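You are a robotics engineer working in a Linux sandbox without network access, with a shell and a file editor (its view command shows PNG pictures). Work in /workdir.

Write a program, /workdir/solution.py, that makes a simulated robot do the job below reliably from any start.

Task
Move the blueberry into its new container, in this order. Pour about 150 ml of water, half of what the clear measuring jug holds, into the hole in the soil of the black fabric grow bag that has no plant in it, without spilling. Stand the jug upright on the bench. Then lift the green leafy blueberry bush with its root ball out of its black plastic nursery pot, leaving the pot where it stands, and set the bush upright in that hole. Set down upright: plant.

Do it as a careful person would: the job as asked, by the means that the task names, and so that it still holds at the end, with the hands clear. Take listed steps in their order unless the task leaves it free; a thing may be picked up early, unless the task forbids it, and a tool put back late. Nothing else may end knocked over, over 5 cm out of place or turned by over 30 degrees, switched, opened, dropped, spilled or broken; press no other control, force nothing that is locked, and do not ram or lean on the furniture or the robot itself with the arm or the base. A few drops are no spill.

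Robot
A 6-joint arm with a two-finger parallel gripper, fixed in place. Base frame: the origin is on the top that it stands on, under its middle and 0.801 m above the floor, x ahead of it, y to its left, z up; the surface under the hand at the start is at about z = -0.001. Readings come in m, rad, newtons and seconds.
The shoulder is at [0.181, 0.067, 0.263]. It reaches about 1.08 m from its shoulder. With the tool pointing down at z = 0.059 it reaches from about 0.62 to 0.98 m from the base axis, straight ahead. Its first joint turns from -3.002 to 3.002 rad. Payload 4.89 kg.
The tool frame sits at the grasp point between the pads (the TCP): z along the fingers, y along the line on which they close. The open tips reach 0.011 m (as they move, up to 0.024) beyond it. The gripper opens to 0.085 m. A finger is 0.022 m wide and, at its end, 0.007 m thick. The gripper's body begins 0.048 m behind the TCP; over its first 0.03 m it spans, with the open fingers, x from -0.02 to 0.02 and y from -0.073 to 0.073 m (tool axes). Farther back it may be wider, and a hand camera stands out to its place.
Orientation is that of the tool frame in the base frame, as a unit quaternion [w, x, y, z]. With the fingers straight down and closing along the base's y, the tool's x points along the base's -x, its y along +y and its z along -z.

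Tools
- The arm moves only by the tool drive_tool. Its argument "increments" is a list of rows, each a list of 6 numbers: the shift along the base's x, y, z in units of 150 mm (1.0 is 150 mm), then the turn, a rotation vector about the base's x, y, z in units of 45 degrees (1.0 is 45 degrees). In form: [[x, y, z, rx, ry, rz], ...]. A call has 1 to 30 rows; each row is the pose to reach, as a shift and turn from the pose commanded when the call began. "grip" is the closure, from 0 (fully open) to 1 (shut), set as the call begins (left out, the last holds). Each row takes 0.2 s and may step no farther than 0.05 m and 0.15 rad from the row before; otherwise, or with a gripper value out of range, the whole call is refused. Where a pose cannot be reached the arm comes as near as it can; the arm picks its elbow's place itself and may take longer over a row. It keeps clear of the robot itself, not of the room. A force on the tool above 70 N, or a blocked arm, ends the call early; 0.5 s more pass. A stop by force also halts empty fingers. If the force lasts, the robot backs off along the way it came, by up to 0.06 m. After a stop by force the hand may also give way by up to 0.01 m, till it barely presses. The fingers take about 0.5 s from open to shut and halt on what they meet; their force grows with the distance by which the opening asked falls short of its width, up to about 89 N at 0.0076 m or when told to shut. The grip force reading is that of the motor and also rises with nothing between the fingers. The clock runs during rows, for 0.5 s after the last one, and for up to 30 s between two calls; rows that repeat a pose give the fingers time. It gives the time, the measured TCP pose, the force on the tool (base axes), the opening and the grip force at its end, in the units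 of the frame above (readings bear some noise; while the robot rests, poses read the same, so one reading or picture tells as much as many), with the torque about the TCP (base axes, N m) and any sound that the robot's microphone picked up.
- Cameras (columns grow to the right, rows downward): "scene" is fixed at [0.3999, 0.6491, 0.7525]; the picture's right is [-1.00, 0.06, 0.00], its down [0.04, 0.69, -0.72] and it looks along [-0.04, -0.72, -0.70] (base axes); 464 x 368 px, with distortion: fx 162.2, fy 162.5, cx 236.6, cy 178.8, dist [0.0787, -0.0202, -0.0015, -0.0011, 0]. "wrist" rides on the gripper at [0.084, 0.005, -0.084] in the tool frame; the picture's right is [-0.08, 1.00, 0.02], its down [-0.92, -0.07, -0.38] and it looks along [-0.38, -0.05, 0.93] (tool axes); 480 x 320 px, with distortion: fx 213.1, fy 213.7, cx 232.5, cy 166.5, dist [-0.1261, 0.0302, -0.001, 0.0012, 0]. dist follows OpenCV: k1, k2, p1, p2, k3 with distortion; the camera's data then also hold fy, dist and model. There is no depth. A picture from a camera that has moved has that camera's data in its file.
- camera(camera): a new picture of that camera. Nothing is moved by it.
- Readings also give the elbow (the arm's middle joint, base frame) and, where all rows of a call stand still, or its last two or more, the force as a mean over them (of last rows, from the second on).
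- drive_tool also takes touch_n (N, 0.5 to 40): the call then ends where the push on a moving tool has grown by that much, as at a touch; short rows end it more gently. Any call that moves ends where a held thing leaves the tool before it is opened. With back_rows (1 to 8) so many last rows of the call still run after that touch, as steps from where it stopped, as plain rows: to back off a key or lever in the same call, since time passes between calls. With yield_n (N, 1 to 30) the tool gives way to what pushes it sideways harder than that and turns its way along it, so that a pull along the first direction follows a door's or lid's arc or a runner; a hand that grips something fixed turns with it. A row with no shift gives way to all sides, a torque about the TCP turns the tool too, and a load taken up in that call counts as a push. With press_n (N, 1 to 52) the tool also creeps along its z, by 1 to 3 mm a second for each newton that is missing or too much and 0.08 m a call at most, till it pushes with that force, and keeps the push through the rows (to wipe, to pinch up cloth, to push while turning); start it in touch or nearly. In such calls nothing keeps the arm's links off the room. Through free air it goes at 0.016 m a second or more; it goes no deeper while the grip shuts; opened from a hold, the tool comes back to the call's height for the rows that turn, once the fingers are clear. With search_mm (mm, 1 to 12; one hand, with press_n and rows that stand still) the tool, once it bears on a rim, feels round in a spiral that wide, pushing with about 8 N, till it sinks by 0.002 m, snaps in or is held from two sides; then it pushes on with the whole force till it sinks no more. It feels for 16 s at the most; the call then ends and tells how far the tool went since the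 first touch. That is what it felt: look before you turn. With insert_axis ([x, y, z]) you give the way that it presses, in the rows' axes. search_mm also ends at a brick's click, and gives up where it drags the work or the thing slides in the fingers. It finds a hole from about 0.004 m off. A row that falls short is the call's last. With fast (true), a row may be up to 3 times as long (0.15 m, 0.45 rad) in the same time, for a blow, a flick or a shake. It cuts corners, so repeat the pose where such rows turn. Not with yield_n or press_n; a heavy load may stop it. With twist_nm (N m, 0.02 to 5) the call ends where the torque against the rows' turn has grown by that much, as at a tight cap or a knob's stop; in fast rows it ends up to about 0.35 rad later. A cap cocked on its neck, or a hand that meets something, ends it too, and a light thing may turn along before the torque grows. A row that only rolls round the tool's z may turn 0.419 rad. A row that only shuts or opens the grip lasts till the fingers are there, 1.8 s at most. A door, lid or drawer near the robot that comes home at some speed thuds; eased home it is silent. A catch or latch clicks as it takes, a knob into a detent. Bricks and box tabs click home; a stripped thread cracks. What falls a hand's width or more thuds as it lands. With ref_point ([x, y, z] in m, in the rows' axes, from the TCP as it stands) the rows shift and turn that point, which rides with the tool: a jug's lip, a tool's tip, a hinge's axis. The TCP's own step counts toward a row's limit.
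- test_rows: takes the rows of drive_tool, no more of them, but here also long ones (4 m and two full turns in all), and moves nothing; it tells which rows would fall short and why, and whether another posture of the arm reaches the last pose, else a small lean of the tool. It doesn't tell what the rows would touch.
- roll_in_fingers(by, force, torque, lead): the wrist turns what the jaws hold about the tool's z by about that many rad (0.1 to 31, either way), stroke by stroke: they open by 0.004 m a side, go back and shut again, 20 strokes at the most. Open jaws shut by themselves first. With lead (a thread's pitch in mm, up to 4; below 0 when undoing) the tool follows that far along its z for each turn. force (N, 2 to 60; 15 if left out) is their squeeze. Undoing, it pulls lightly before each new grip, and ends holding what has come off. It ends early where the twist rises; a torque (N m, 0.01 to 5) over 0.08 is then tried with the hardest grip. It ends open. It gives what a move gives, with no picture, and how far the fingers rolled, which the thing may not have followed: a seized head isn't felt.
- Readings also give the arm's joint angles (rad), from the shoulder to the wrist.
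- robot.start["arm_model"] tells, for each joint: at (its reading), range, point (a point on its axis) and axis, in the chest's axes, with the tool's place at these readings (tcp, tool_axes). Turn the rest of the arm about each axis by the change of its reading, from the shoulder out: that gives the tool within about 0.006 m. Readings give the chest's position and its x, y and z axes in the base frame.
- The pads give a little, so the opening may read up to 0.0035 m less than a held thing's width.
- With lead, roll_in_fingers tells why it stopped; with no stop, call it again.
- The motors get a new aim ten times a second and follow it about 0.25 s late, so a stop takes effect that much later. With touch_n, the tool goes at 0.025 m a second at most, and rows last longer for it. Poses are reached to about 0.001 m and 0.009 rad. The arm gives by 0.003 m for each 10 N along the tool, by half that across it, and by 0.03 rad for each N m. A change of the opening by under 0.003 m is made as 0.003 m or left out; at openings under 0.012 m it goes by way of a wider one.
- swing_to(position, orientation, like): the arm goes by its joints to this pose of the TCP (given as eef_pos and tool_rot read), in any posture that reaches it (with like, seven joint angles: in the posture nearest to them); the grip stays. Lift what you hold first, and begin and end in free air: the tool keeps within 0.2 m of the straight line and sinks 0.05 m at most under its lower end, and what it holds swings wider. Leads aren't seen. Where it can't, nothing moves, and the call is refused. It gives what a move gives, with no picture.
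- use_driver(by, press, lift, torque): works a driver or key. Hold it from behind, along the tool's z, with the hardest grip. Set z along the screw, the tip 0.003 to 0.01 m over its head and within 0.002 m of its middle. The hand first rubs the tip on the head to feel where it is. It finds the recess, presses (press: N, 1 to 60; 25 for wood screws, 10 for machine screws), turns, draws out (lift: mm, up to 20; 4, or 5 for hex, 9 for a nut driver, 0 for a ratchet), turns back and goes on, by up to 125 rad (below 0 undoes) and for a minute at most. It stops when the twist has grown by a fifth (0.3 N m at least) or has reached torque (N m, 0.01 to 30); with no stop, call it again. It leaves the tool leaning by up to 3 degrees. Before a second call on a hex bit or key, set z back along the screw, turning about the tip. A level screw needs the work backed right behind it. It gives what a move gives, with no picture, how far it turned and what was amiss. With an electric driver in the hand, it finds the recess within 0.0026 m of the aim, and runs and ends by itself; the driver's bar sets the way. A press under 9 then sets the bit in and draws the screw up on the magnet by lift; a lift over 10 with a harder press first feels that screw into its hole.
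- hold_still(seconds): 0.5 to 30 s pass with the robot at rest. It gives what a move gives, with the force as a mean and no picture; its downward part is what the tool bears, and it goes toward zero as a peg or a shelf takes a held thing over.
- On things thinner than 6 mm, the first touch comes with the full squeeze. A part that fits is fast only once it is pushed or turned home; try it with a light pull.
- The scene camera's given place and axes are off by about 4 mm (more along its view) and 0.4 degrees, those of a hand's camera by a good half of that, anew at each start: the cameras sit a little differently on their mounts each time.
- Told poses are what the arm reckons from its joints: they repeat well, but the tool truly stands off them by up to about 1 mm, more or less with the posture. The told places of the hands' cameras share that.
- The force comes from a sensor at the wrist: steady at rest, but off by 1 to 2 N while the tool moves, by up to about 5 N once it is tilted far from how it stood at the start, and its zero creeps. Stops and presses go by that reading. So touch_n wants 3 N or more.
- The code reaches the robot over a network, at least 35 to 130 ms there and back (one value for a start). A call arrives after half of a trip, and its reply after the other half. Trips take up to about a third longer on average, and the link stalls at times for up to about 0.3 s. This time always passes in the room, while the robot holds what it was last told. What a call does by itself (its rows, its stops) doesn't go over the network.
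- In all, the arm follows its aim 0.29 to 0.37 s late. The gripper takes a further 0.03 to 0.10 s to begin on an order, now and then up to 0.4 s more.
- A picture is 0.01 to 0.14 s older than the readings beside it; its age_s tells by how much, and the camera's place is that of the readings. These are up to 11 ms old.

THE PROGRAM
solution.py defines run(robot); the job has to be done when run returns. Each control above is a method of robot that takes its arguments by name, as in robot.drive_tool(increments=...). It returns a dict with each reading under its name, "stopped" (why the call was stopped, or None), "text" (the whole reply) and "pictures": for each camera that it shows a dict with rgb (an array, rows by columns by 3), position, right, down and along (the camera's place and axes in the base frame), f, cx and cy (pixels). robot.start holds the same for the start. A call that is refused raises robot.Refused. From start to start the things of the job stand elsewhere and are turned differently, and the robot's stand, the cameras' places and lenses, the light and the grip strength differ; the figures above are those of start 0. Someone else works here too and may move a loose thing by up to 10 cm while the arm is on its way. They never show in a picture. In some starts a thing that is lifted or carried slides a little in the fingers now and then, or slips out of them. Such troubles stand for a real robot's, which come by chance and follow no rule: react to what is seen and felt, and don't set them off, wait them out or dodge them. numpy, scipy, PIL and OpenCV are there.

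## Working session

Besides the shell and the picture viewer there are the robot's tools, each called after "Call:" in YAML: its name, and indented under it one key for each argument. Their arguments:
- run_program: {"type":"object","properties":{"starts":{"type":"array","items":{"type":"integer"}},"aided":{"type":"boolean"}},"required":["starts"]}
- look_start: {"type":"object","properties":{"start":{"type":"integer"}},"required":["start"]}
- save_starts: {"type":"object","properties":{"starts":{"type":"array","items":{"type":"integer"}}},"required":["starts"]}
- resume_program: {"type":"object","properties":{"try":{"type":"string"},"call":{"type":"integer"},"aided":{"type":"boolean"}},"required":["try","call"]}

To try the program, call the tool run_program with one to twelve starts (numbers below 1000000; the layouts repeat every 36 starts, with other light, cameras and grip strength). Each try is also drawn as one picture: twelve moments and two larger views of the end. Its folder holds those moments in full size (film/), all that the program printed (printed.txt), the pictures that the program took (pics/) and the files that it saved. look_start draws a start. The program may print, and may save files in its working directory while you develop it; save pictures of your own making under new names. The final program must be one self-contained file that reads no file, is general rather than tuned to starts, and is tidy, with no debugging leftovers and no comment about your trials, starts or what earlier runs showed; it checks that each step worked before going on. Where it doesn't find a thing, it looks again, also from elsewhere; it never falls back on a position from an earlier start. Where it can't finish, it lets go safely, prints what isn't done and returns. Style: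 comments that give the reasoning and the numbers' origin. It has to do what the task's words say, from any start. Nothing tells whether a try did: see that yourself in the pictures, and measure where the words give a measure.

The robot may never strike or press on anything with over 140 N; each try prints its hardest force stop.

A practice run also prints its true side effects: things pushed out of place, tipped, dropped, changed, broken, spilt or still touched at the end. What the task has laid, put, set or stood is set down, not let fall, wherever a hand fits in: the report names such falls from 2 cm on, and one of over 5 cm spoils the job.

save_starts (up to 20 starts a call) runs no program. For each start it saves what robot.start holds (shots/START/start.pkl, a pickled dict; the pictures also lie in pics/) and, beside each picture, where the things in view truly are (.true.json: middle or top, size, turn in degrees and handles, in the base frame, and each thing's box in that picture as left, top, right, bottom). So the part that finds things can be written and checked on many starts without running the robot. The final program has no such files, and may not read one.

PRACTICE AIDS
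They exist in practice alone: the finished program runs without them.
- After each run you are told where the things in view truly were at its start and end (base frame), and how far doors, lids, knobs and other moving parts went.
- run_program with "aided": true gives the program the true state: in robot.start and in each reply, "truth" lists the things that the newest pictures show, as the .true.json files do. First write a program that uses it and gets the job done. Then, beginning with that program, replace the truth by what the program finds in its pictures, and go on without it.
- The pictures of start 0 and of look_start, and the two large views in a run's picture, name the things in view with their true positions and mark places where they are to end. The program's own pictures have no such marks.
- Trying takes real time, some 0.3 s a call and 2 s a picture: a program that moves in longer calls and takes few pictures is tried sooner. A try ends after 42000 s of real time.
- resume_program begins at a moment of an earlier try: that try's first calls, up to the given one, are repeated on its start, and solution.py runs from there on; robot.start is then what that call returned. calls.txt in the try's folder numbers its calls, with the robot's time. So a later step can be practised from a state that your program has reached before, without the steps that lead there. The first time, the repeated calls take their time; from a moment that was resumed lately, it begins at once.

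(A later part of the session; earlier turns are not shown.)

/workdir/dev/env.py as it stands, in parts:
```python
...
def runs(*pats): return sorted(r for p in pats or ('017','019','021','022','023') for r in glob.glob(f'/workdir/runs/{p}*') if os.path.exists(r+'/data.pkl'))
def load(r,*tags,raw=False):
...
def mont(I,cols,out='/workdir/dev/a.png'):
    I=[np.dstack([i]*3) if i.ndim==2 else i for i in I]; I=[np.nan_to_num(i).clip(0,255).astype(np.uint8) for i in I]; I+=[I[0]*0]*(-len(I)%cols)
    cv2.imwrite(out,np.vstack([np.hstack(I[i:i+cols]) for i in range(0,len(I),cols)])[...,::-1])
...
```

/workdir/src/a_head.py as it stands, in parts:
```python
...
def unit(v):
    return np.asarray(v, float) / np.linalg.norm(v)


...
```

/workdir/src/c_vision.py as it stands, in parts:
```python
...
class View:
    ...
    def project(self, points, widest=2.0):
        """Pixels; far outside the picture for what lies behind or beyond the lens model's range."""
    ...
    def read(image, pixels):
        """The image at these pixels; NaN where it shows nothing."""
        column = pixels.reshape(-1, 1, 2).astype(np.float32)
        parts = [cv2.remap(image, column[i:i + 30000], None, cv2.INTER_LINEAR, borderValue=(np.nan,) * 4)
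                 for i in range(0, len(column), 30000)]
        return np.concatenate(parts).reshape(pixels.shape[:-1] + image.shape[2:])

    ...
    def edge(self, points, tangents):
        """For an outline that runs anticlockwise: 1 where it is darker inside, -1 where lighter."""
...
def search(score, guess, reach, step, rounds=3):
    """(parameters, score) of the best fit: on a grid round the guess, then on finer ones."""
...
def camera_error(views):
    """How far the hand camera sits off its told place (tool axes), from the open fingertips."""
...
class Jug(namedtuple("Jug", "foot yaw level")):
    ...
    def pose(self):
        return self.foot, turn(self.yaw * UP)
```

```bash
cd /workdir && cat src/d_jug.py src/e_bush.py
```

```text
# ---------------------------------------------------------------- pouring

PINCH_HEIGHT = 0.115    # the pads lie wholly below the rim, which stays 18 mm short of the palm
PINCH_OPENING = 0.04
OVER_RIM = 0.07 * UP    # from the pinch to where the fingertips are clear of the rim
CARRY_HEIGHT = BAG_HEIGHT + 0.045
STEEPEST_POUR = np.radians(74)
DRAIN_TIME = 4.0
POUR_EDGE = -0.06


def wall_pinch(angle, lean, camera_side):
    """The tool's pose in the jug frame, astride the wall at this angle from the handle."""
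    down = np.array([[0.0, camera_side, 0], [camera_side, 0, 0], [0, 0, -1]])
    axes = turn([0, JUG_FLARE, 0]) @ turn([camera_side * lean, 0, 0]) @ down
    height = PINCH_HEIGHT + 0.015 * lean        # a leaning palm hangs lower on one side
    return compose((np.zeros(3), turn(angle * UP)), (np.array([jug_radius(height), 0, height]), axes))


def water_kept(tilt):
    """What stays in the jug at this tilt: all that lies lower than the spout."""
    z = np.linspace(JUG_FLOOR, JUG_HEIGHT, 200)
    radius = jug_radius(z)
    edge = POUR_EDGE + (JUG_LIP[2] - z) / np.tan(tilt)
    angle = np.arccos(np.clip(-edge / radius, -1, 1))
    return 1e6 * np.mean(radius ** 2 * (angle - np.sin(2 * angle) / 2)) * (z[-1] - z[0])


def pouring_pose(hole, azimuth, tilt):
    """The jug tilted towards azimuth, its lip over the hole, as low as the bag's rim allows."""
    axes = turn((azimuth + np.pi) * UP) @ turn([0, -tilt, 0])
    heel = min((axes @ ([-JUG_RADIUS, 0, 0] - JUG_LIP))[2], 0)
    lowest = np.interp(tilt, [0, 1], [CARRY_HEIGHT, BAG_HEIGHT + 0.025])
    lip = hole - 0.02 * heading(azimuth) + (lowest - heel) * UP     # the stream arcs forward
    return lip - axes @ JUG_LIP, axes


def carry_way(room, jug, goal, spin, low):
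    """Upright jug poses from its place to goal: round the bush, and high only near the bag."""
    way = []
    for s in (1 - np.cos(np.linspace(0, np.pi, 30))) / 2:       # eased, so that nothing slops
        spot = flat(jug.foot + s * (goal - jug.foot))
        off = flat(spot - room.place("bush"))
        spot += unit(off) * max(0.0, BUSH_RADIUS + 0.21 - np.linalg.norm(off)) * min(1, 4 * s, 4 - 4 * s)
        beside = apart(spot, room.place("bag")) - BAG_RADIUS - JUG_REACH
        height = np.interp(beside, [0.03, 0.2], [CARRY_HEIGHT, low])
        way.append((spot + (room.bench + height) * UP, turn((jug.yaw + s * spin) * UP)))
    return way


def holding(jug_poses, pinch):
    return [compose(pose, pinch) for pose in jug_poses]


def pinch_margin(hand, jug, pinch):
    at = compose(jug.pose, pinch)
    return hand.margin([shifted(at, OVER_RIM), at], WRIST_UNDER, ["jug"])


def pouring_choices(hand):
    """(margin, pinch, azimuth) for the pinches and directions in which the arm can pour."""
    hole, choices = hand.room.place("bag"), []
    # Fingers along the wall's slope seat themselves; beside the spout they stay dry.
    for angle in np.radians([-90, 90, -65, 65, -110, 110]):
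        for camera_side in (1, -1):
            pinch, found = wall_pinch(angle, 0.0, camera_side), []
            for azimuth in np.radians(np.arange(0, 360, 10)):
                poses = [pouring_pose(hole, azimuth, t) for t in np.linspace(STEEPEST_POUR, 0, 8)]
                found.append((hand.margin(holding(poses, pinch), WRIST_UNDER, ["jug"]), azimuth))
            choices += [(m, pinch, azimuth) for m, azimuth in sorted(found)[-2:] if m > 0.02]
    return sorted(choices, key=lambda choice: -choice[0])


def plan_pour(hand, jug, choices, least=0.025):
    """The best (pinch, azimuth, way) for the jug as it stands, or None."""
    hole, best = hand.room.place("bag"), None
    for margin, pinch, azimuth in choices:
        if margin <= least or pinch_margin(hand, jug, pinch) <= least:
            continue
        short = wrap(azimuth + np.pi - jug.yaw)
        for spin in (short, short - 2 * np.pi * np.sign(short)):
            way = carry_way(hand.room, jug, pouring_pose(hole, azimuth, 0.0)[0], spin, 0.05)
            poses = holding([shifted(jug.pose, OVER_RIM), jug.pose] + way, pinch)
            worst = min(margin, hand.margin(poses, WRIST_UNDER, ["jug"]))
            if worst > least:
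                least, best = worst, (pinch, azimuth, way)
                break
    return best


def plan_fetch(hand, jug, choices, is_free):
    """(pinch, way) that stands an awkwardly placed jug where it can be taken for pouring."""
    inward = bearing(hand.arm.root - jug.foot)
    spots = [jug.foot + distance * heading(inward + side)
             for distance in (0.06, 0.12, 0.18, 0.24, 0.3) for side in (0, -0.5, 0.5, -1.2, 1.2)]
    spots = [jug.foot] + [spot for spot in spots if is_free(spot)]
    # A leaning hand reaches farther but holds less surely, so it comes last.
    for lean in (0.0, 0.25, 0.5, 0.7):
        pinches = [wall_pinch(angle, lean, camera_side) for camera_side in (1, -1)
                   for angle in np.radians([-90, 90, -55, 55, -125, 125])]
        rated = sorted(((pinch_margin(hand, jug, p), p) for p in pinches), key=lambda r: -r[0])
        pinches = [pinch for margin, pinch in rated if margin > 0.025]
        for spot in spots if pinches else []:
            for spin in np.radians([0, -45, 45, -90, 90, -135, 135]):
                way = carry_way(hand.room, jug, spot, spin, 0.02)
                for pinch in pinches:
                    if hand.margin(holding([jug.pose] + way[::3], pinch), WRIST_UNDER, ["jug"]) > 0.02:
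                        moved = jug._replace(foot=spot, yaw=jug.yaw + spin)
                        if pinch_margin(hand, moved, pinch) > 0.02 and plan_pour(hand, moved, choices, 0.04):
                            return pinch, way
                        break
    raise GiveUp("the jug stands where the arm cannot take it")


def take_jug(hand, jug, pinch):
    """Pinch the wall.  False, with the hand clear again, if the jug is not where it was seen."""
    at = compose(jug.pose, pinch)
    above = shifted(at, OVER_RIM)
    if not hand.travel(shifted(above, 0.02 * UP), WRIST_UNDER) and not hand.travel(above, WRIST_UNDER):
        raise GiveUp("no clear way to the jug")
    view = hand.look()
    if not jug_unmoved(view, jug):
        return False
    hand.grip(PINCH_OPENING)
    hand.move([above])
    if hand.follow([at], touch=4):
        hand.grip(0.0)
        hand.holding = 0.002 < hand.opening < 0.012     # the wall, and its curve across the pads
    if not hand.holding:
        leave_jug(hand)
    return hand.holding


def leave_jug(hand):
    hand.release(PINCH_OPENING)
    hand.move([shifted(hand.pose, OVER_RIM)], speed=0.08)


def stand_jug(hand, pinch):
    """Lower the jug until the bench bears it, however far it may have slid, and let go."""
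    hanging = hand.upward_force()
    lowest = hand.room.bench + pinch[0][2] - 0.015
    for _ in range(4):
        hand.follow([shifted(hand.pose, (lowest - hand.pose[0][2]) * UP)], speed=0.02, touch=5)
        hand.follow([shifted(hand.pose, -0.0015 * UP)])     # a stop by touch leaves it barely resting
        if hand.upward_force() > hanging + 1.5:         # a half-full jug weighs 2.5 N or more
            break
    leave_jug(hand)


def pour(hand, jug, plan, tilt, accept_slide):
    """With the jug pinched: pour to this tilt and stand it back.  False if it wants a new grip."""
    pinch, azimuth, way = plan
    hover = compose(shifted(jug.pose, 0.05 * UP), pinch)
    hand.move([hover], speed=0.05)
    hand.move(holding(way[:1], pinch), speed=0.1)
    held = pinch_now(hand.look(), jug, pinch)
    secure = accept_slide or held[0][2] - pinch[0][2] < 0.012      # the pads are still all on the wall
    if secure:
        hole = hand.room.place("bag")
        tilts = [pouring_pose(hole, azimuth, t) for t in np.linspace(0, tilt, 17)]
        hand.move(holding(way, held))
        hand.move(holding(tilts[:13], held), spin=0.3)
        hand.move(holding(tilts[13:], held), spin=0.06)     # slowly while it runs, for a thin stream
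        hand.upward_force(DRAIN_TIME)
        hand.move(holding(tilts[::-1], held), spin=0.3)
        hand.move(holding(way[::-1], held))
    hand.move([hover], speed=0.1)
    stand_jug(hand, pinch)
    return secure


def water_hole(hand):
    choices = pouring_choices(hand)
    if not choices:
        raise GiveUp("the arm cannot tilt the jug over the hole")
    jug = find_jug(hand)
    full = water_volume(jug.level)
    keep = full - (150 + full / 2) / 2      # between "150 ml" and "half", where they differ
    tilt, regrips = brentq(lambda t: water_kept(t) - keep, 0.3, 1.55), 0
    for _ in range(10):
        plan, poured = plan_pour(hand, jug, choices), False
        try:
            if plan is None:
                pinch, way = plan_fetch(hand, jug, choices, free_bench(hand, jug))
                if take_jug(hand, jug, pinch):
                    hand.move(holding(way, pinch), speed=0.06)
                    stand_jug(hand, pinch)
            elif take_jug(hand, jug, plan[0]):
                poured = pour(hand, jug, plan, min(tilt, STEEPEST_POUR), regrips >= 2)
                regrips += not poured
        except Slipped:
            leave_jug(hand)
        hand.room.things["jug"] = (flat(compose(hand.pose, inverse(plan[0] if plan else pinch))[0]), JUG_REACH, JUG_HEIGHT)
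        jug = find_jug(hand)
        surplus = water_volume(jug.level) - keep
        if poured and surplus < 18:
            return full - water_volume(jug.level)
        if poured:
            aim = max(water_kept(tilt) - surplus, 10)
            tilt = brentq(lambda t: water_kept(t) - aim, 0.3, 1.55)
    raise GiveUp("the jug could not be held and poured")


# ---------------------------------------------------------------- transplanting

CANE_OPENING = 0.02     # wider jaws close on the cane's leaves instead of parting them
CANE_PITCH = -0.12      # square to a cane that leans outwards
FIRM, GENTLE = 24, 58   # squeeze: more than the bush's weight, well under the 70 N that crush a cane
STIFFNESS = 2300        # of arm and fingers together, up and down, with the tool level


def tipped(pose, foot, share):
    """The tool pose with the bush tipped over its far edge; at share 1 it would hang so.

    Held off its axis, the bush must swing until its weight is under the fingers.  Leading
    it there while it still stands keeps it from dragging the pot or scraping the hole."""
    offset = flat(foot - pose[0])
    angle = np.arctan2(np.linalg.norm(offset) - 0.005, pose[0][2] - foot[2] - BUSH_MASS_HEIGHT)
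    edge = foot + BALL_FOOT * unit(offset)
    rotation = turn(np.cross(UP, unit(offset)) * angle * share)
    return edge + rotation @ (pose[0] - edge), rotation @ pose[1]


def backed(pose, distance):
    return shifted(pose, -distance * pose[1][:, 2])


def lifting_way(room, grasp, planted):
    """Tool poses from the hanging bush in its pot to the hanging bush over the hole."""
    start = tipped(grasp, room.place("bush"), 1)
    end = tipped(planted, room.place("bag") + HOLE_FLOOR * UP, 1)
    spin, way = turn_between(start[1], end[1]), []
    # 45 mm to spare over pot and bag, as the cane may slide until a bend catches in the pads.
    over_pot, over_bag = POT_HEIGHT + 0.045, BAG_HEIGHT + 0.045
    for across, turned, lift in ((0, 0, 0.02), (0, 0, 0.1), (0, 0.35, over_pot),
                                 (0.2, 0.55, over_bag), (1, 1, over_bag)):
        way.append((start[0] + across * flat(end[0] - start[0]) + lift * UP, turn(spin * turned) @ start[1]))
    return way + [shifted(end, 0.05 * UP)]


def plan_planting(hand, grasp):
    """(margin, tool pose with the bush upright in the hole), for the bush's best turn there."""
    room, best = hand.room, (-1.0, None)
    on_bush = shifted(grasp, -room.place("bush"))
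    for spin in np.radians(np.arange(-120, 121, 4)):
        planted = compose((room.place("bag") + HOLE_FLOOR * UP, turn(spin * UP)), on_bush)
        margin = hand.margin([backed(planted, 0.075), planted], WRIST_OVER, ["bush"])
        if margin > max(best[0], 0):
            margin = min(margin, hand.margin(lifting_way(room, grasp, planted), WRIST_OVER, ["bush"]))
            best = max(best, (margin, planted), key=lambda b: b[0])
    return best


def plan_transplant(hand, canes):
    """(grasp, planted) for the first of the canes and approaches that the arm can manage."""
    for point, azimuth in canes:
        grasp = backed((point, pointing(azimuth, CANE_PITCH)), 0.005)   # shut pads reach past the TCP
        if hand.margin([backed(grasp, 0.16), grasp], WRIST_OVER, ["bush"]) > 0.02:
            margin, planted = plan_planting(hand, grasp)
            if margin > 0.005:
                return grasp, planted
    raise GiveUp("no cane of the bush can be reached")


def grip_gently(hand):
    """Close on the cane.  On thin things the squeeze comes out unevenly, so go by its reading."""
    for attempt in range(8):
        hand.grip(0.0)
        if not 0.0015 < hand.opening < 0.008:       # nothing, or a bunch of twigs
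            return False
        if hand.strongest > GENTLE:
            hand.grip(0.002)                        # the least opening that does not mean "shut"
        if FIRM - 1.5 * attempt < hand.squeeze <= GENTLE:
            return True
        hand.grip(CANE_OPENING)
    return False


def leave_cane(hand):
    """Open, and back out along the fingers, feeling for twigs that catch on the hand."""
    hand.release(CANE_OPENING)
    start = hand.pose
    far = next((d for d in (0.2, 0.16, 0.13, 0.11, 0.09)
                if hand.margin([start, backed(start, d)], WRIST_OVER, ["bush"]) > 0), 0.075)
    for up, left in ((0, 0), (-8, 0), (8, 0), (0, -7), (0, 7), (-16, 0), (-25, 0)):
        aside = start[1] @ [up / 1000, left / 1000, 0]
        gone = (start[0] - hand.pose[0]) @ start[1][:, 2]
        hand.follow([shifted(backed(start, max(gone - 0.02, 0)), aside)], speed=0.03)
        if hand.follow([shifted(backed(start, far), aside)], touch=3.5):
            return
    if np.linalg.norm(hand.pose[0] - start[0]) < 0.06:
        raise GiveUp("a twig has caught on the open hand")


def lift_bush(hand, grasp, planted):
    """Take the cane and carry the bush over the hole.  Its weight, or None if it was not gripped."""
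    if not hand.travel(backed(grasp, 0.16), WRIST_OVER):
        raise GiveUp("no clear way to the bush")
    hand.grip(CANE_OPENING)
    free = hand.upward_force()
    if not (hand.follow([grasp], touch=3.5) and grip_gently(hand)):     # 5 N would tip it over
        return None
    hand.holding = True
    pot, way = hand.room.place("bush"), lifting_way(hand.room, grasp, planted)
    hand.move([shifted(tipped(grasp, pot, s), 0.02 * s * UP) for s in (0.5, 1)], speed=0.03)
    hand.move(way[:3], speed=0.05, spin=0.15)
    weight = free - hand.upward_force(2.0)
    if weight < 5:
        return None
    # From here on the weight tells the hold: a cane that leaves the pads still hangs by its twigs.
    hand.holding = False
    hand.move(way[3:5], speed=0.07, spin=0.15)
    if free - hand.upward_force(2.0) < 0.5 * weight:        # the pause also lets the swing die down
        raise Slipped
    hand.move([shifted(way[5], 0.11 * UP)], speed=0.06)
    return weight


def set_bush(hand, planted, weight):
    """Lower the hanging bush until the hole's floor takes it, then stand it up and unload it."""
    floor = hand.room.place("bag") + HOLE_FLOOR * UP
    landing = tipped(planted, floor, 1)
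    free = hand.upward_force(2.0) + weight
    for _ in range(8):
        hand.follow([shifted(landing, -0.03 * UP)], touch=0.3 * weight)
        if hand.pose[0][2] < landing[0][2] + 0.04 and free - hand.upward_force() < 0.8 * weight:
            break
    else:
        raise GiveUp("the root ball does not reach the bottom of the hole")
    planted = shifted(planted, (hand.pose[0][2] - landing[0][2]) * UP)
    for share in (0.75, 0.5, 0.25, 0.0, 0.0):
        hand.move([tipped(planted, floor, share)], speed=0.03)
        borne = free - hand.upward_force(0.5)
        planted = shifted(planted, np.clip((0.6 * weight * share - borne) / STIFFNESS, -0.006, 0.006) * UP)
    hand.move([planted], speed=0.03)


def transplant(hand):
    room = hand.room
    for attempt in range(5):
        find_pot(hand)
        grasp, planted = plan_transplant(hand, find_canes(hand, attempt))
        try:
            weight = lift_bush(hand, grasp, planted)
            if weight:
                set_bush(hand, planted, weight)
                break
        except Slipped:
            if np.linalg.norm(hand.pose[0] - grasp[0]) < 0.27:
                # Twigs may still hang on the hand: leave by the way it came, which sets them back.
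                hand.follow([tipped(grasp, room.place("bush"), 1)], speed=0.03)
                hand.release(CANE_OPENING)
                hand.follow([tipped(grasp, room.place("bush"), s) for s in (0.5, 0)], speed=0.03)
        leave_cane(hand)
    else:
        raise GiveUp("the bush could not be held")
    leave_cane(hand)
    room.things["pot"] = (room.place("bush"), POT_RADIUS, POT_HEIGHT)
    room.things["bush"] = (room.place("bag"), BUSH_RADIUS, BUSH_HEIGHT + HOLE_FLOOR)
    # So near the base the hand cannot back away any farther: turn the whole arm aside.
    root = hand.arm.root
    side = np.sign(np.cross(room.place("bag") - root, hand.pose[0] - root)[2]) or 1.0
    arc = [compose((root, turn(side * angle * UP)), shifted(hand.pose, -root))
           for angle in np.linspace(0, 0.6, 13)]
    hand.follow(takewhile(lambda pose: hand.margin([pose], WRIST_OVER, ["bush"]) > 0, arc), speed=0.08)
```

```bash
cd /workdir && cat dev/mk.sh dev/stub.py dev/aided.py dev/env.py dev/t11.py dev/t12.py dev/show.py
```

```text
#!/bin/bash
cd /workdir; cat src/a_head.py src/b_arm.py dev/stub.py src/d_jug.py src/e_bush.py dev/aided.py > solution.py
class Jug(namedtuple("Jug","foot yaw level")):
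    @property
    def pose(self): return self.foot,turn(self.yaw*UP)
def jug_radius(z): return JUG_RADIUS+JUG_FLARE*(z-JUG_FLOOR)
import pickle
LOG=open('log.txt','w'); TR={}; DATA=[]; CALLS=[]; TAG=['']
def log(*a): print(*a,file=LOG,flush=True)
def upd(r):
    for x in (r.get('truth') or []): TR[x['name']]=x
class View:
    def __init__(s,pic,pose,opening):
        DATA.append(dict(tag=TAG[0],pic={k:v for k,v in pic.items()},pose=pose,opening=opening,truth=dict(TR)))
class Spy:
    def __init__(s,r): s.r=r; s.start=r.start; s.Refused=r.Refused; upd(r.start)
    def __getattr__(s,n):
        def f(**k):
            r=getattr(s.r,n)(**k); upd(r)
            if n!='camera':
                ex=[l[:110] for l in r['text'].split('\n') if ':' not in l or 'reach' in l or 'sound' in l]
                log('  ',n[:5],r['clock'],r['eef_pos'],r.get('mean force',r['wrist_force']),r['finger_gap'],r['gripper_force'],{a:round(b,3) for a,b in k.items() if a in('grip','touch_n')},
                  *[(TR[t]['centre'],TR[t]['yaw'],TR[t]['tilt']) for t in [('blueberry plant' if TAG[0][:3] in('pot','can','bus','end') else 'measuring jug')]],(r['stopped'] or '')[15:50],ex or '',r['joint angles'] if ex else '')
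                CALLS.append(dict(n=n,k=k,tag=TAG[0],truth=dict(TR),r={a:b for a,b in r.items() if a not in ('pictures','truth')}))
            return r
        return f
def true_jug():
    j=TR['measuring jug']; a=np.radians(j['yaw']); return Jug(np.array([*j['centre'][:2],j['foot_top_z'][0]])-0.0105*heading(a),a,LEVEL[0])
def true_pot():
    pl=TR['blueberry plant']; B=turn(UP*np.radians(pl['yaw']+178)); return np.array(pl['centre'])+B@[0.011,0.018,-0.261],B
LEVEL=[0.047]
def water_volume(level):
    a,b=JUG_RADIUS,jug_radius(level); return 1e6*np.pi*(level-JUG_FLOOR)*(a*a+a*b+b*b)/3
def find_jug(hand):
    TAG[0]='jug' if LEVEL[0]>0.04 else 'jug2'; c=true_jug().foot; az=bearing(c-hand.arm.root); t=c+0.09*UP+np.random.normal(0,0.006,3)
    hand.grip(0.085)
    hand.look_at(t,[(1.0,0.9,0.26),(-0.35,0.42,0.27),(-1.3,0.8,0.25),(-0.1,1.2,0.27)],1)
    jug=true_jug(); hand.room.things['jug']=(jug.foot,JUG_REACH,JUG_HEIGHT); TAG[0]='above'; return jug
def jug_unmoved(view,jug): TAG[0]='held'; return apart(true_jug().foot,jug.foot)<0.006
def pinch_now(view,jug,pinch): LEVEL[0]=0.025; return pinch
def free_bench(hand,jug): return lambda s:min(apart(s,hand.room.place('bag')),apart(s,hand.room.place('bush')))>0.33
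def find_pot(hand):
    TAG[0]='bag'; c=hand.room.place('bag'); az=bearing(c-hand.arm.root)
    hand.grip(0.085); hand.look_at(c+0.15*UP,[(0,1.45,0.45)],1)
    TAG[0]='pot'; c,B=true_pot(); az=bearing(c-hand.arm.root); hand.room.things['bush']=(c,BUSH_RADIUS,BUSH_HEIGHT)
    hand.look_at(c+0.11*UP,[(-0.5,0.45,0.42),(-1.0,0.4,0.38),(-1.5,0.4,0.38)],1)
def find_canes(hand,attempt):
    TAG[0]='cane'; c,B=true_pot(); az=bearing(c-hand.arm.root)
    hand.look_at(c+0.41*UP,[(a,0.2,0.315) for a in np.linspace(-0.55,0.3,7)],-1)
    c,B=true_pot(); g=c+B@[-0.047,0.013,0.403]; TAG[0]='bush'
    return [(g,bearing(c-g)+a) for a in np.radians([0,-4,-8,-12,-16])]
def run(robot):
    robot=Spy(robot); room=Room(); hand=Hand(robot,room); TAG[0]='start'
    for k in ('scene','wrist'): View(robot.start['pictures'][k],hand.pose if k=='wrist' else None,0.085)
    rnd=np.random.default_rng(int(robot.start['eef_pos'][0]*1e4)); dt=np.radians(rnd.integers(-4,3))
    global pour,leave_cane
    l0=leave_cane
    def leave_cane(hand): l0(hand); hand.look()
    p0=pour
    def pour(hand,jug,plan,tilt,a): log('POUR',np.degrees(tilt+dt),np.degrees(bearing(plan[0][0]))); return p0(hand,jug,plan,tilt+dt,a)
    try:
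        hand.move([(np.array([*hand.pose[0][:2],0.6]),hand.pose[1])]); TAG[0]='survey'
        for a in (-0.6,0.15):
            hand.move([(flat(hand.arm.root)+0.52*heading(a)+0.62*UP,pointing(a,np.pi/2)@turn(np.pi*UP))]); hand.look()
        jug=true_jug(); room.bench=jug.foot[2]; pot=true_pot()[0]; hole=np.array(TR['open grow bag']['centre'])
        room.things={'bag':(hole,BAG_RADIUS,BAG_HEIGHT),'bush':(pot,BUSH_RADIUS,BUSH_HEIGHT),'jug':(jug.foot,JUG_REACH,JUG_HEIGHT)}
        n=np.cross(UP,unit(flat(pot-hole))); room.back=(hole-0.16*n,n)
        water_hole(hand); transplant(hand)
        TAG[0]='end'; hand.grip(0.085); a=bearing(hole-hand.arm.root)
        hand.look(); View(robot.camera(camera='scene')['pictures']['scene'],None,0)
        log('END',TR['blueberry plant'],TR.get('black nursery pot'),pot)
    except GiveUp as e: print('GIVEUP',e)
    finally: pickle.dump(DATA,open('data.pkl','wb')); pickle.dump(CALLS,open('calls.pkl','wb'))
import pickle,json,sys,numpy as np,os,time
from scipy.spatial.transform import Rotation
np.set_printoptions(precision=3,suppress=True,linewidth=200)
for f in ('a_head','b_arm'): exec(open(f'/workdir/src/{f}.py').read())
exec(open('/workdir/src/c_vision.py' if os.path.exists('/workdir/src/c_vision.py') else '/workdir/dev/stub.py').read())
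for f in ('d_jug','e_bush'): exec(open(f'/workdir/src/{f}.py').read())
def tjug(T,level=0.047):
    j=T['measuring jug']; a=np.radians(j['yaw']); return Jug(np.array([*j['centre'][:2],j['foot_top_z'][0]])-0.0105*heading(a),a,level)
def tpot(T):
    pl=T['blueberry plant']; B=turn(UP*np.radians(pl['yaw']+178)); return np.array(pl['centre'])+B@[0.011,0.018,-0.261],B
def setup(s):
    d=pickle.load(open(f'/workdir/shots/{s}/start.pkl','rb')); T={}
    for c in ('scene','wrist'):
        for t in json.load(open(f'/workdir/shots/{s}/pics/000_{c}.true.json'))['things']: T[t['name']]=t
    class R: start=d
    room=Room(); hand=Hand(R,room); jug=tjug(T); room.bench=jug.foot[2]; pot=tpot(T)[0]; hole=np.array(T['open grow bag']['centre'])
    room.things={'bag':(hole,BAG_RADIUS,BAG_HEIGHT),'bush':(pot,BUSH_RADIUS,BUSH_HEIGHT),'jug':(jug.foot,JUG_REACH,JUG_HEIGHT)}
    n=np.cross(UP,unit(flat(pot-hole))); room.back=(hole-0.16*n,n)
    return hand,T
def why(hand,pose,w,ign=()):
    q=hand.arm.solve(pose,w)
    if q is None: return '   X  '
    up,rest=hand.arm.balls(q); be=np.linalg.norm(up[:,None,:3]-rest[None,10:,:3],axis=2)
    c={'e':hand.arm.ease(q),'s':(be-rest[10:,3]).min()-0.06,'k':hand.room.gap(rest,list(hand.room.things))}
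    for n in hand.room.things:
        if n not in ign: c[{'bag':'g','bush':'B','jug':'j','pot':'p'}[n]]=hand.room.gap(rest,[k for k in hand.room.things if k!=n])+1e-6
    k=min(c,key=c.get); return '%s%4d '%(k,c[k]*1000)
import glob,warnings
warnings.filterwarnings('ignore')
def runs(*pats): return sorted(r for p in pats or ('017','019','021','022','023') for r in glob.glob(f'/workdir/runs/{p}*') if os.path.exists(r+'/data.pkl'))
def load(r,*tags,raw=False):
    o=[]; D=pickle.load(open(r+'/data.pkl','rb'))
    if not raw:
        if not os.path.exists(r+'/err.npy'): np.save(r+'/err.npy',camera_error([v for v in load(r,'start','survey',raw=True) if v.pose])[0])
        e=np.load(r+'/err.npy')
    for d in D:
        if d['tag'] in tags:
            v=View(d['pic'],d['pose'],None if raw or d['pose'] is None else d['opening']); v.rgb=d['pic']['rgb']; v.T=d['truth']; v.tag=d['tag']; o.append(v)
            if not raw and v.pose: v.position+=v.pose[1]@e
    return o
def mont(I,cols,out='/workdir/dev/a.png'):
    I=[np.dstack([i]*3) if i.ndim==2 else i for i in I]; I=[np.nan_to_num(i).clip(0,255).astype(np.uint8) for i in I]; I+=[I[0]*0]*(-len(I)%cols)
    cv2.imwrite(out,np.vstack([np.hstack(I[i:i+cols]) for i in range(0,len(I),cols)])[...,::-1])
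def facing(v,c,half,n):
    # points of a plane through c square to the line of sight, upright
    d=unit(c-v.position); r=unit(np.cross(d,UP)); u=np.cross(r,d); a=np.linspace(-half,half,n)
    P=c+a[None,:,None]*r-a[:,None,None]*u
    def to(Q):
        Q=Q-v.position; Q=Q*(((c-v.position)@d)/(Q@d))[...,None]+v.position-c; return np.stack([Q@r+half,half-Q@u],-1)/(2*half)*(n-1)
    return P,to
def txt(im,t):
    im=np.ascontiguousarray(np.nan_to_num(np.dstack([im]*3) if im.ndim==2 else im).clip(0,255).astype(np.uint8)); cv2.putText(im,str(t),(3,12),0,0.45,(255,255,0)); return im
exec(open('/workdir/dev/env.py').read())
from scipy.optimize import minimize
def arc(v,c,r,a0,half,n=24):
    a=bearing(v.position-c)+a0+np.linspace(-half,half,n); return v.edge(c+r*heading(a),heading(a+np.pi/2)).mean()
def sides(v,f,r0,fl,z):
    a0=bearing(v.position-f); b=np.arccos(min(1,(r0+fl*(v.position[2]-f[2]))/apart(v.position,f)))
    return np.mean([v.edge(f+(r0+fl*z)[:,None]*heading(a0+s*b)+z[:,None]*UP,s*(UP+fl*heading(a0+s*b))).mean() for s in (1,-1)])
def parts(V,p,g):
    f=p[:3]; L=p[3]; r0,fl,dw,rb,rr=g
    return np.mean([[sides(v,f,r0,fl,np.linspace(0.01,0.125,14)),arc(v,f+L*UP,r0+fl*L-dw,np.pi,1.4),-arc(v,f+L*UP,r0+fl*L-dw,0,1.0),arc(v,f,rb,0,1.1),arc(v,f+0.145*UP,rr,np.pi,1.7)] for v in V],0)
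G=np.array([0.0492,0.078,0.002,0.048,0.0605]); D=[]
for r in runs('019','021'):
    V=load(r,'jug'); V=V[:4] if '44' not in r else V[-4:]; j=tjug(V[0].T); D.append([V,np.r_[j.foot,0.043],j])
def nm(f,x,s): return minimize(f,x,method='Nelder-Mead',options=dict(initial_simplex=np.vstack([x,x+np.diag(s)]),xatol=1e-4,fatol=1e-4)).x
for it in range(2):
    for d in D: d[1]=nm(lambda p:-parts(d[0],p,G).sum(),d[1],[0.002]*4)
    G=nm(lambda g:-sum(parts(d[0],d[1],g).sum() for d in D),G,[0.001,0.01,0.001,0.001,0.001]); print(G.round(4).tolist())
for V,p,j in D: print(((p[:3]-j.foot)*1000).round(1),(p[3]*1000).round(1),parts(V,p,G))
# graduation
A=0;N=0; aa=np.linspace(-np.pi,np.pi,900); zz=np.arange(0.15,0,-0.00025); a,z=np.meshgrid(aa,zz)
for V,p,j in D:
    for v in V:
        c=v.colour; red=c[...,0]-c[...,1]; red=red-cv2.medianBlur(np.nan_to_num(red),5)*0-cv2.GaussianBlur(red,(0,0),3)
        P=p[:3]+(G[0]+G[1]*z)[...,None]*heading(a+j.yaw)+z[...,None]*UP; d=v.position-P; w=np.maximum((d*heading(a+j.yaw)).sum(-1)/np.linalg.norm(d,axis=-1),0)**2
        A=A+np.nan_to_num(np.clip(v.at(red,P),-0.1,0.1))*w; N=N+w
A=A/N; mont([128+A*3000],1); from scipy.signal import find_peaks
for s in (1,-1):
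    pr=A[:,abs(aa-s*np.pi/2)<0.1].mean(1); print(zz[find_peaks(pr,prominence=0.01)[0]].round(4).tolist())
exec(open('/workdir/dev/env.py').read())
E={}
for r in runs():
    V=[v for v in load(r,'start','survey',raw=True) if v.pose]; t=time.time(); a=camera_error(V); t=time.time()-t; b=camera_error(load(r,'jug',raw=True)[:4]); E[r]=a[0]
    print(r[-7:],(a[0]*1000).round(1),a[1].round(2),((b[0]-a[0])*1000).round(1),b[1].round(2),'%.1f'%t)
print(np.mean(list(E.values()),0)*1000,np.std(list(E.values()),0)*1000)
import pickle,sys,cv2,numpy as np
# show.py out cols scale run:tag,tag ...
out,cols,sc=sys.argv[1],int(sys.argv[2]),float(sys.argv[3]); I=[]
for a in sys.argv[4:]:
    r,t=a.split(':')
    for k,d in enumerate(pickle.load(open(f'/workdir/runs/{r}/data.pkl','rb'))):
        if d['tag'] in t.split(','):
            im=cv2.resize(d['pic']['rgb'][...,::-1],(int(480*sc),int(320*sc)),interpolation=cv2.INTER_AREA if sc<1 else cv2.INTER_CUBIC); cv2.putText(im,f"{r[9:]} {d['tag']} {k}",(3,12),0,0.45,(0,255,255)); I.append(im)
I+=[I[0]*0]*(-len(I)%cols)
cv2.imwrite(out,np.vstack([np.hstack(I[i:i+cols]) for i in range(0,len(I),cols)]))
```

```bash
cd /workdir && cat > dev/t13.py <<'E'
exec(open('/workdir/dev/env.py').read())
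lines = np.array([[[-11, 42.5, -22], [-11, 42.5, 4]], [[-6, 42.5, 11], [8, 42.5, 11]],
                      [[10.5, 44, 10.5], [10.5, 48.5, 10.5]], [[11, 49.5, 8], [11, 49.5, 2]]]) / 1000
lines = np.vstack([lines, lines[:, ::-1] * [1, -1, 1]])
I=[]
for r in runs()[3:9]:
    V=[v for v in load(r,'start','survey',raw=True) if v.pose]; e,s=camera_error(V); v=V[-1]
    P=np.linspace(lines[:,0],lines[:,1],5); T=np.array([unit(a-b) for a,b in lines])
    print(r[-7:],(e*1000).round(1),np.mean([w.edge(w.pose[0]+(P-e)@w.pose[1].T,T@w.pose[1].T) for w in V],(0,1)).round(2))
    im=cv2.resize((255*(v.rgb/255.)**0.6).astype(np.uint8),None,fx=4,fy=4,interpolation=cv2.INTER_CUBIC)
    for l in lines:
        p=((v.project(v.pose[0]+(l-e)@v.pose[1].T)+0.5)*4).astype(int); cv2.arrowedLine(im,tuple(p[1]),tuple(p[0]),(255,0,0),1)
    c=((v.project(v.pose[0]-e@v.pose[1].T)+0.5)*4).astype(int)
    I.append(cv2.getRectSubPix(im,(1000,330),(float(c[0]),float(c[1]))))
mont(I[:4],1)
E
python3 dev/t13.py
```

```text
start37 [ 2.9  3.1 -2. ] [0.11 0.06 0.23 0.72 0.54 0.35 0.26 0.1 ]
start38 [-1.8  1.9 -2. ] [0.26 0.83 0.61 0.56 0.01 0.62 0.29 0.22]
start40 [ 3.9  0.4 -3.1] [ 0.53  0.34  0.72  0.54 -0.07 -0.01  0.08  0.65]
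start41 [2.1 2.  0.8] [0.   0.02 0.23 0.65 0.68 0.61 0.38 0.02]
start42 [ 0.5 -2.8 -6.1] [ 0.66  0.48  0.62  0.5  -0.01  0.02  0.13  0.74]
start43 [-1.2  0.8  0.5] [0.41 0.46 0.65 0.6  0.01 0.63 0.33 0.18]
```

View /workdir/dev/a.png

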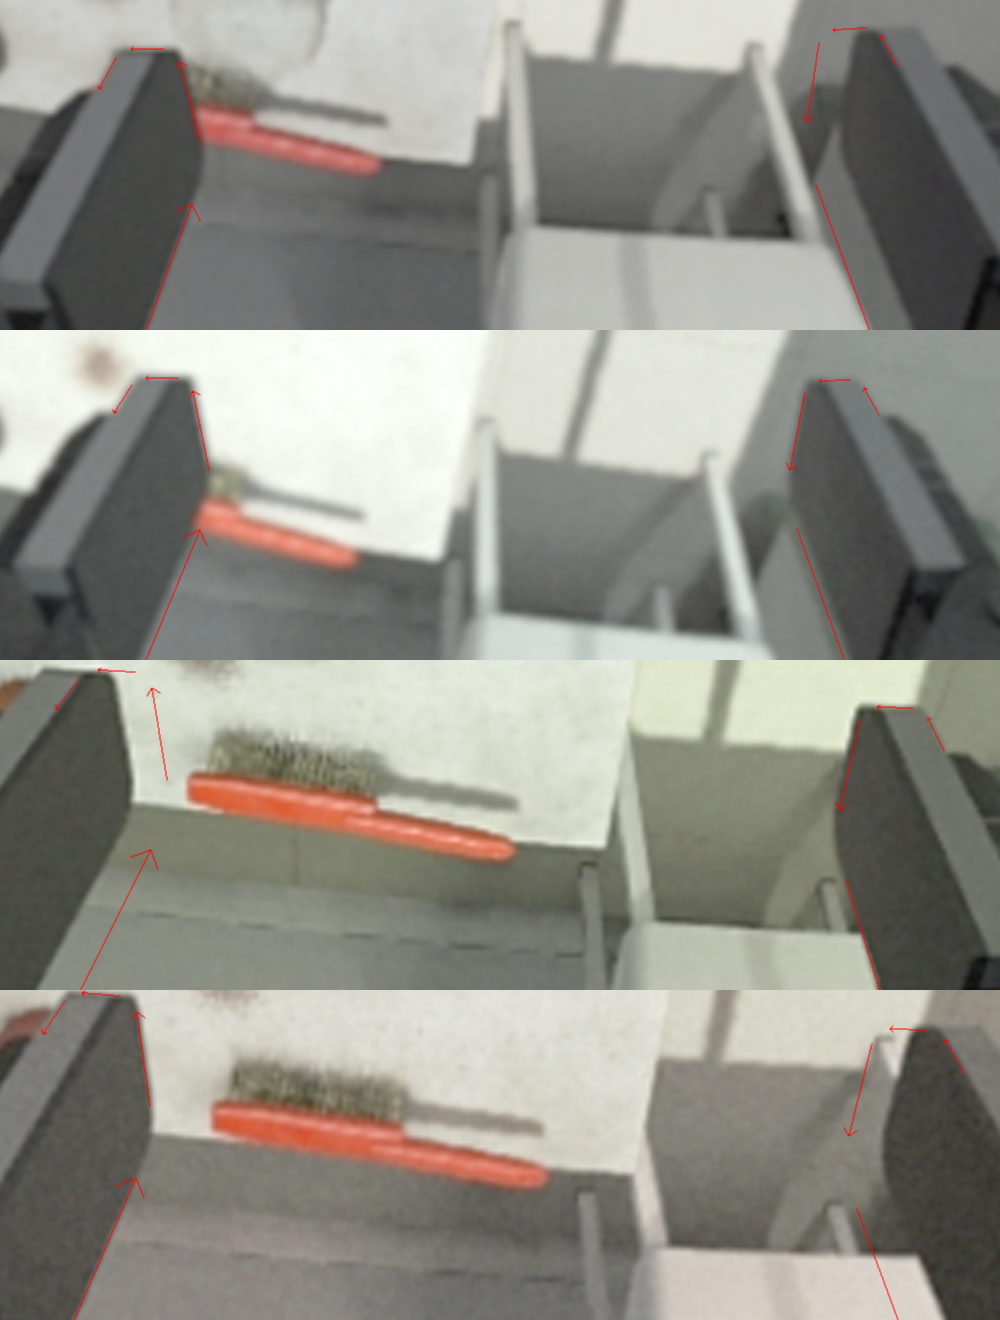

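```bash
cd /workdir && cat > dev/t13.py <<'E'
exec(open('/workdir/dev/env.py').read())
from scipy.optimize import minimize
def L(g):
    h,xl,xh,zt,t,h2=g
    l=np.array([[[xl,h2,-22],[xl,h,zt-7]],[[xl+5,h,zt],[xh-3,h,zt]],[[xh-.3,h+1.5,zt-.3],[xh-.3,h+t-1,zt-.3]],[[xh,h+t,zt-3],[xh,h+t,zt-9]]])/1000
    return np.vstack([l,l[:,::-1]*[1,-1,1]])
def parts(V,g,E):
    l=L(g); P=np.linspace(l[:,0],l[:,1],5); T=np.array([unit(a-b) for a,b in l])
    return np.mean([w.edge(w.pose[0]+(P-E[:,None,None])@w.pose[1].T,T@w.pose[1].T) for w in V],(0,2))
D=[[v for v in load(r,'start','survey','jug',raw=True) if v.pose][:7] for r in runs()]
def nm(f,x,s): return minimize(f,x,method='Nelder-Mead',options=dict(initial_simplex=np.vstack([x,x+np.diag(s)]),xatol=2e-2,fatol=1e-3)).x
for h in (42.5,43.5,44.5,45.5,46.5,48):
    g=[h,-11,11,11,7,h]; R=[search(lambda E:parts(V[:3],g,E).mean(1),[0,0,0],0.01,0.001) for V in D[:10]]
    print(h,np.mean([s for e,s in R]),np.mean([e for e,s in R],0)*1000,np.std([e for e,s in R],0)*1000)
E
time python3 dev/t13.py
```

```text
42.5 0.3544129130130586 [ 1.388 -0.65  -3.288] [1.84  2.324 2.489]
43.5 0.3688528562345371 [ 0.988 -0.3   -2.963] [3.113 2.107 2.739]
44.5 0.39879386709508446 [ 2.2   -0.088 -4.613] [2.873 2.304 2.711]
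45.5 0.39127540603811056 [ 3.775  0.075 -6.45 ] [2.855 2.4   2.351]
46.5 0.3957938395001098 [ 5.175  0.363 -8.3  ] [2.337 2.252 2.153]
48 0.346977502852392 [ 6.1    0.8   -9.387] [3.234 2.331 1.843]
real	0m22.775s
user	0m20.069s
sys	0m2.003s
```

```bash
cd /workdir && python3 - <<'E'
s=open('dev/t13.py').read()
s=s[:s.index('for h in')]+'''
def both(p): return np.minimum(p[:,:4].mean(1),p[:,4:].mean(1))+0.3*p.mean(1)
g=np.array([42.5,-11,11,11,7,42.5])
for it in range(3):
    R=[search(lambda E:both(parts(V,g,E)),[0,0,0],0.01,0.001) for V in D]; E=np.array([e for e,s in R])
    print(np.mean([s for e,s in R]),E.mean(0)*1000,E.std(0)*1000)
    x=nm(lambda x:-np.mean([parts(V,np.r_[42.5,x[0],11,11,x[1:3]],(e+x[3:]/1000)[None]).mean() for V,e in zip(D,E)]),np.r_[g[[1,4,5]],0,0,0],[1]*3+[.5]*3); g[[1,4,5]]=x[:3]; print(x)
I=[]
for V,e in zip(D,E):
    print((e*1000).round(1),parts(V,g,e[None])[0].round(2)); v=V[1]
    im=cv2.resize((255*(v.rgb/255.)**0.6).astype(np.uint8),None,fx=4,fy=4,interpolation=cv2.INTER_CUBIC)
    for l in L(g):
        p=((v.project(v.pose[0]+(l-e)@v.pose[1].T)+0.5)*4).astype(int); cv2.arrowedLine(im,tuple(p[1]),tuple(p[0]),(255,0,0),1)
    c=((v.project(v.pose[0]-e@v.pose[1].T)+0.5)*4).astype(int)
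    I.append(cv2.getRectSubPix(im,(1100,330),(float(c[0]),float(c[1])-30)))
mont(I[3:7],1)
'''
open('dev/t13.py','w').write(s)
E
time python3 dev/t13.py
```

```text
0.37284958234892956 [-0.125 -0.134 -0.093] [3.005 1.475 2.702]
[-9.244  7.229 42.283  0.321 -0.012 -0.288]
0.47942852106318445 [-0.144  0.065  0.083] [1.974 1.622 2.786]
[-8.591  7.5   42.393  0.289 -0.056 -0.235]
0.5099874563342107 [-0.088  0.176 -0.106] [2.112 1.694 2.531]
[-8.577  7.518 42.413  0.019 -0.004 -0.028]
[ 0.5  0.5 -5.6] [0.6  0.52 0.36 0.14 0.67 0.57 0.27 0.09]
[ 1.2 -0.4  2.3] [0.46 0.74 0.44 0.41 0.4  0.47 0.36 0.09]
[-3.3 -2.4 -1.2] [ 0.73  0.64  0.43  0.28  0.65  0.7   0.13 -0.05]
[ 3.8  3.  -2.3] [0.02 0.03 0.29 0.78 0.57 0.6  0.25 0.09]
[-1.   2.1 -2.5] [0.7  0.67 0.58 0.56 0.57 0.72 0.29 0.18]
[1.4 2.4 1.4] [0.58 0.44 0.3  0.2  0.5  0.54 0.28 0.12]
[-0.6  0.   5. ] [0.52 0.66 0.43 0.23 0.58 0.55 0.3  0.18]
[-2.3 -0.2 -1.8] [0.64 0.73 0.5  0.25 0.63 0.57 0.35 0.16]
[-0.9  1.   0. ] [0.44 0.64 0.4  0.55 0.46 0.56 0.41 0.32]
[-2.8 -3.9  0.9] [0.56 0.55 0.29 0.07 0.6  0.52 0.36 0.21]
[1.1 0.2 2. ] [0.61 0.6  0.37 0.44 0.51 0.65 0.47 0.21]
[-0.5  2.3 -2.4] [0.64 0.76 0.51 0.44 0.34 0.31 0.24 0.09]
[ 0.2 -0.1  1.4] [0.57 0.53 0.4  0.28 0.57 0.54 0.37 0.15]
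[-0.5 -0.8 -2.5] [0.5  0.54 0.42 0.16 0.6  0.53 0.19 0.28]
[ 1.  -1.1  4. ] [0.62 0.72 0.54 0.29 0.5  0.47 0.29 0.15]
[-2.3 -0.2 -1.8] [0.67 0.72 0.52 0.19 0.6  0.58 0.33 0.21]
[0.2 1.  0.9] [0.44 0.71 0.47 0.32 0.38 0.43 0.31 0.12]
[-2.3 -0.8 -0.6] [0.59 0.71 0.49 0.48 0.54 0.4  0.31 0.21]
[1.2 0.2 1.4] [0.61 0.65 0.36 0.32 0.51 0.52 0.44 0.22]
[ 5.8  1.2 -3.9] [0.01 0.   0.19 0.68 0.46 0.5  0.17 0.06]
[-1.5  1.2 -1.4] [0.63 0.71 0.42 0.39 0.42 0.32 0.36 0.23]
[-3.9  0.9  3.6] [0.72 0.72 0.44 0.39 0.55 0.58 0.39 0.19]
[-0.6 -2.4 -1.2] [0.6  0.64 0.6  0.41 0.5  0.54 0.44 0.31]
[ 2.4  0.4 -0.6] [0.59 0.83 0.36 0.13 0.5  0.66 0.54 0.17]
[-0.8  2.6  3.8] [ 0.66  0.67  0.59  0.42  0.62  0.48  0.19 -0.  ]
[-0.6 -3.3  0.9] [0.66 0.66 0.34 0.38 0.62 0.59 0.29 0.08]
[ 2.4  1.1 -2.5] [0.65 0.53 0.11 0.41 0.49 0.64 0.33 0.23]
real	1m6.749s
user	1m2.640s
sys	0m3.783s
```

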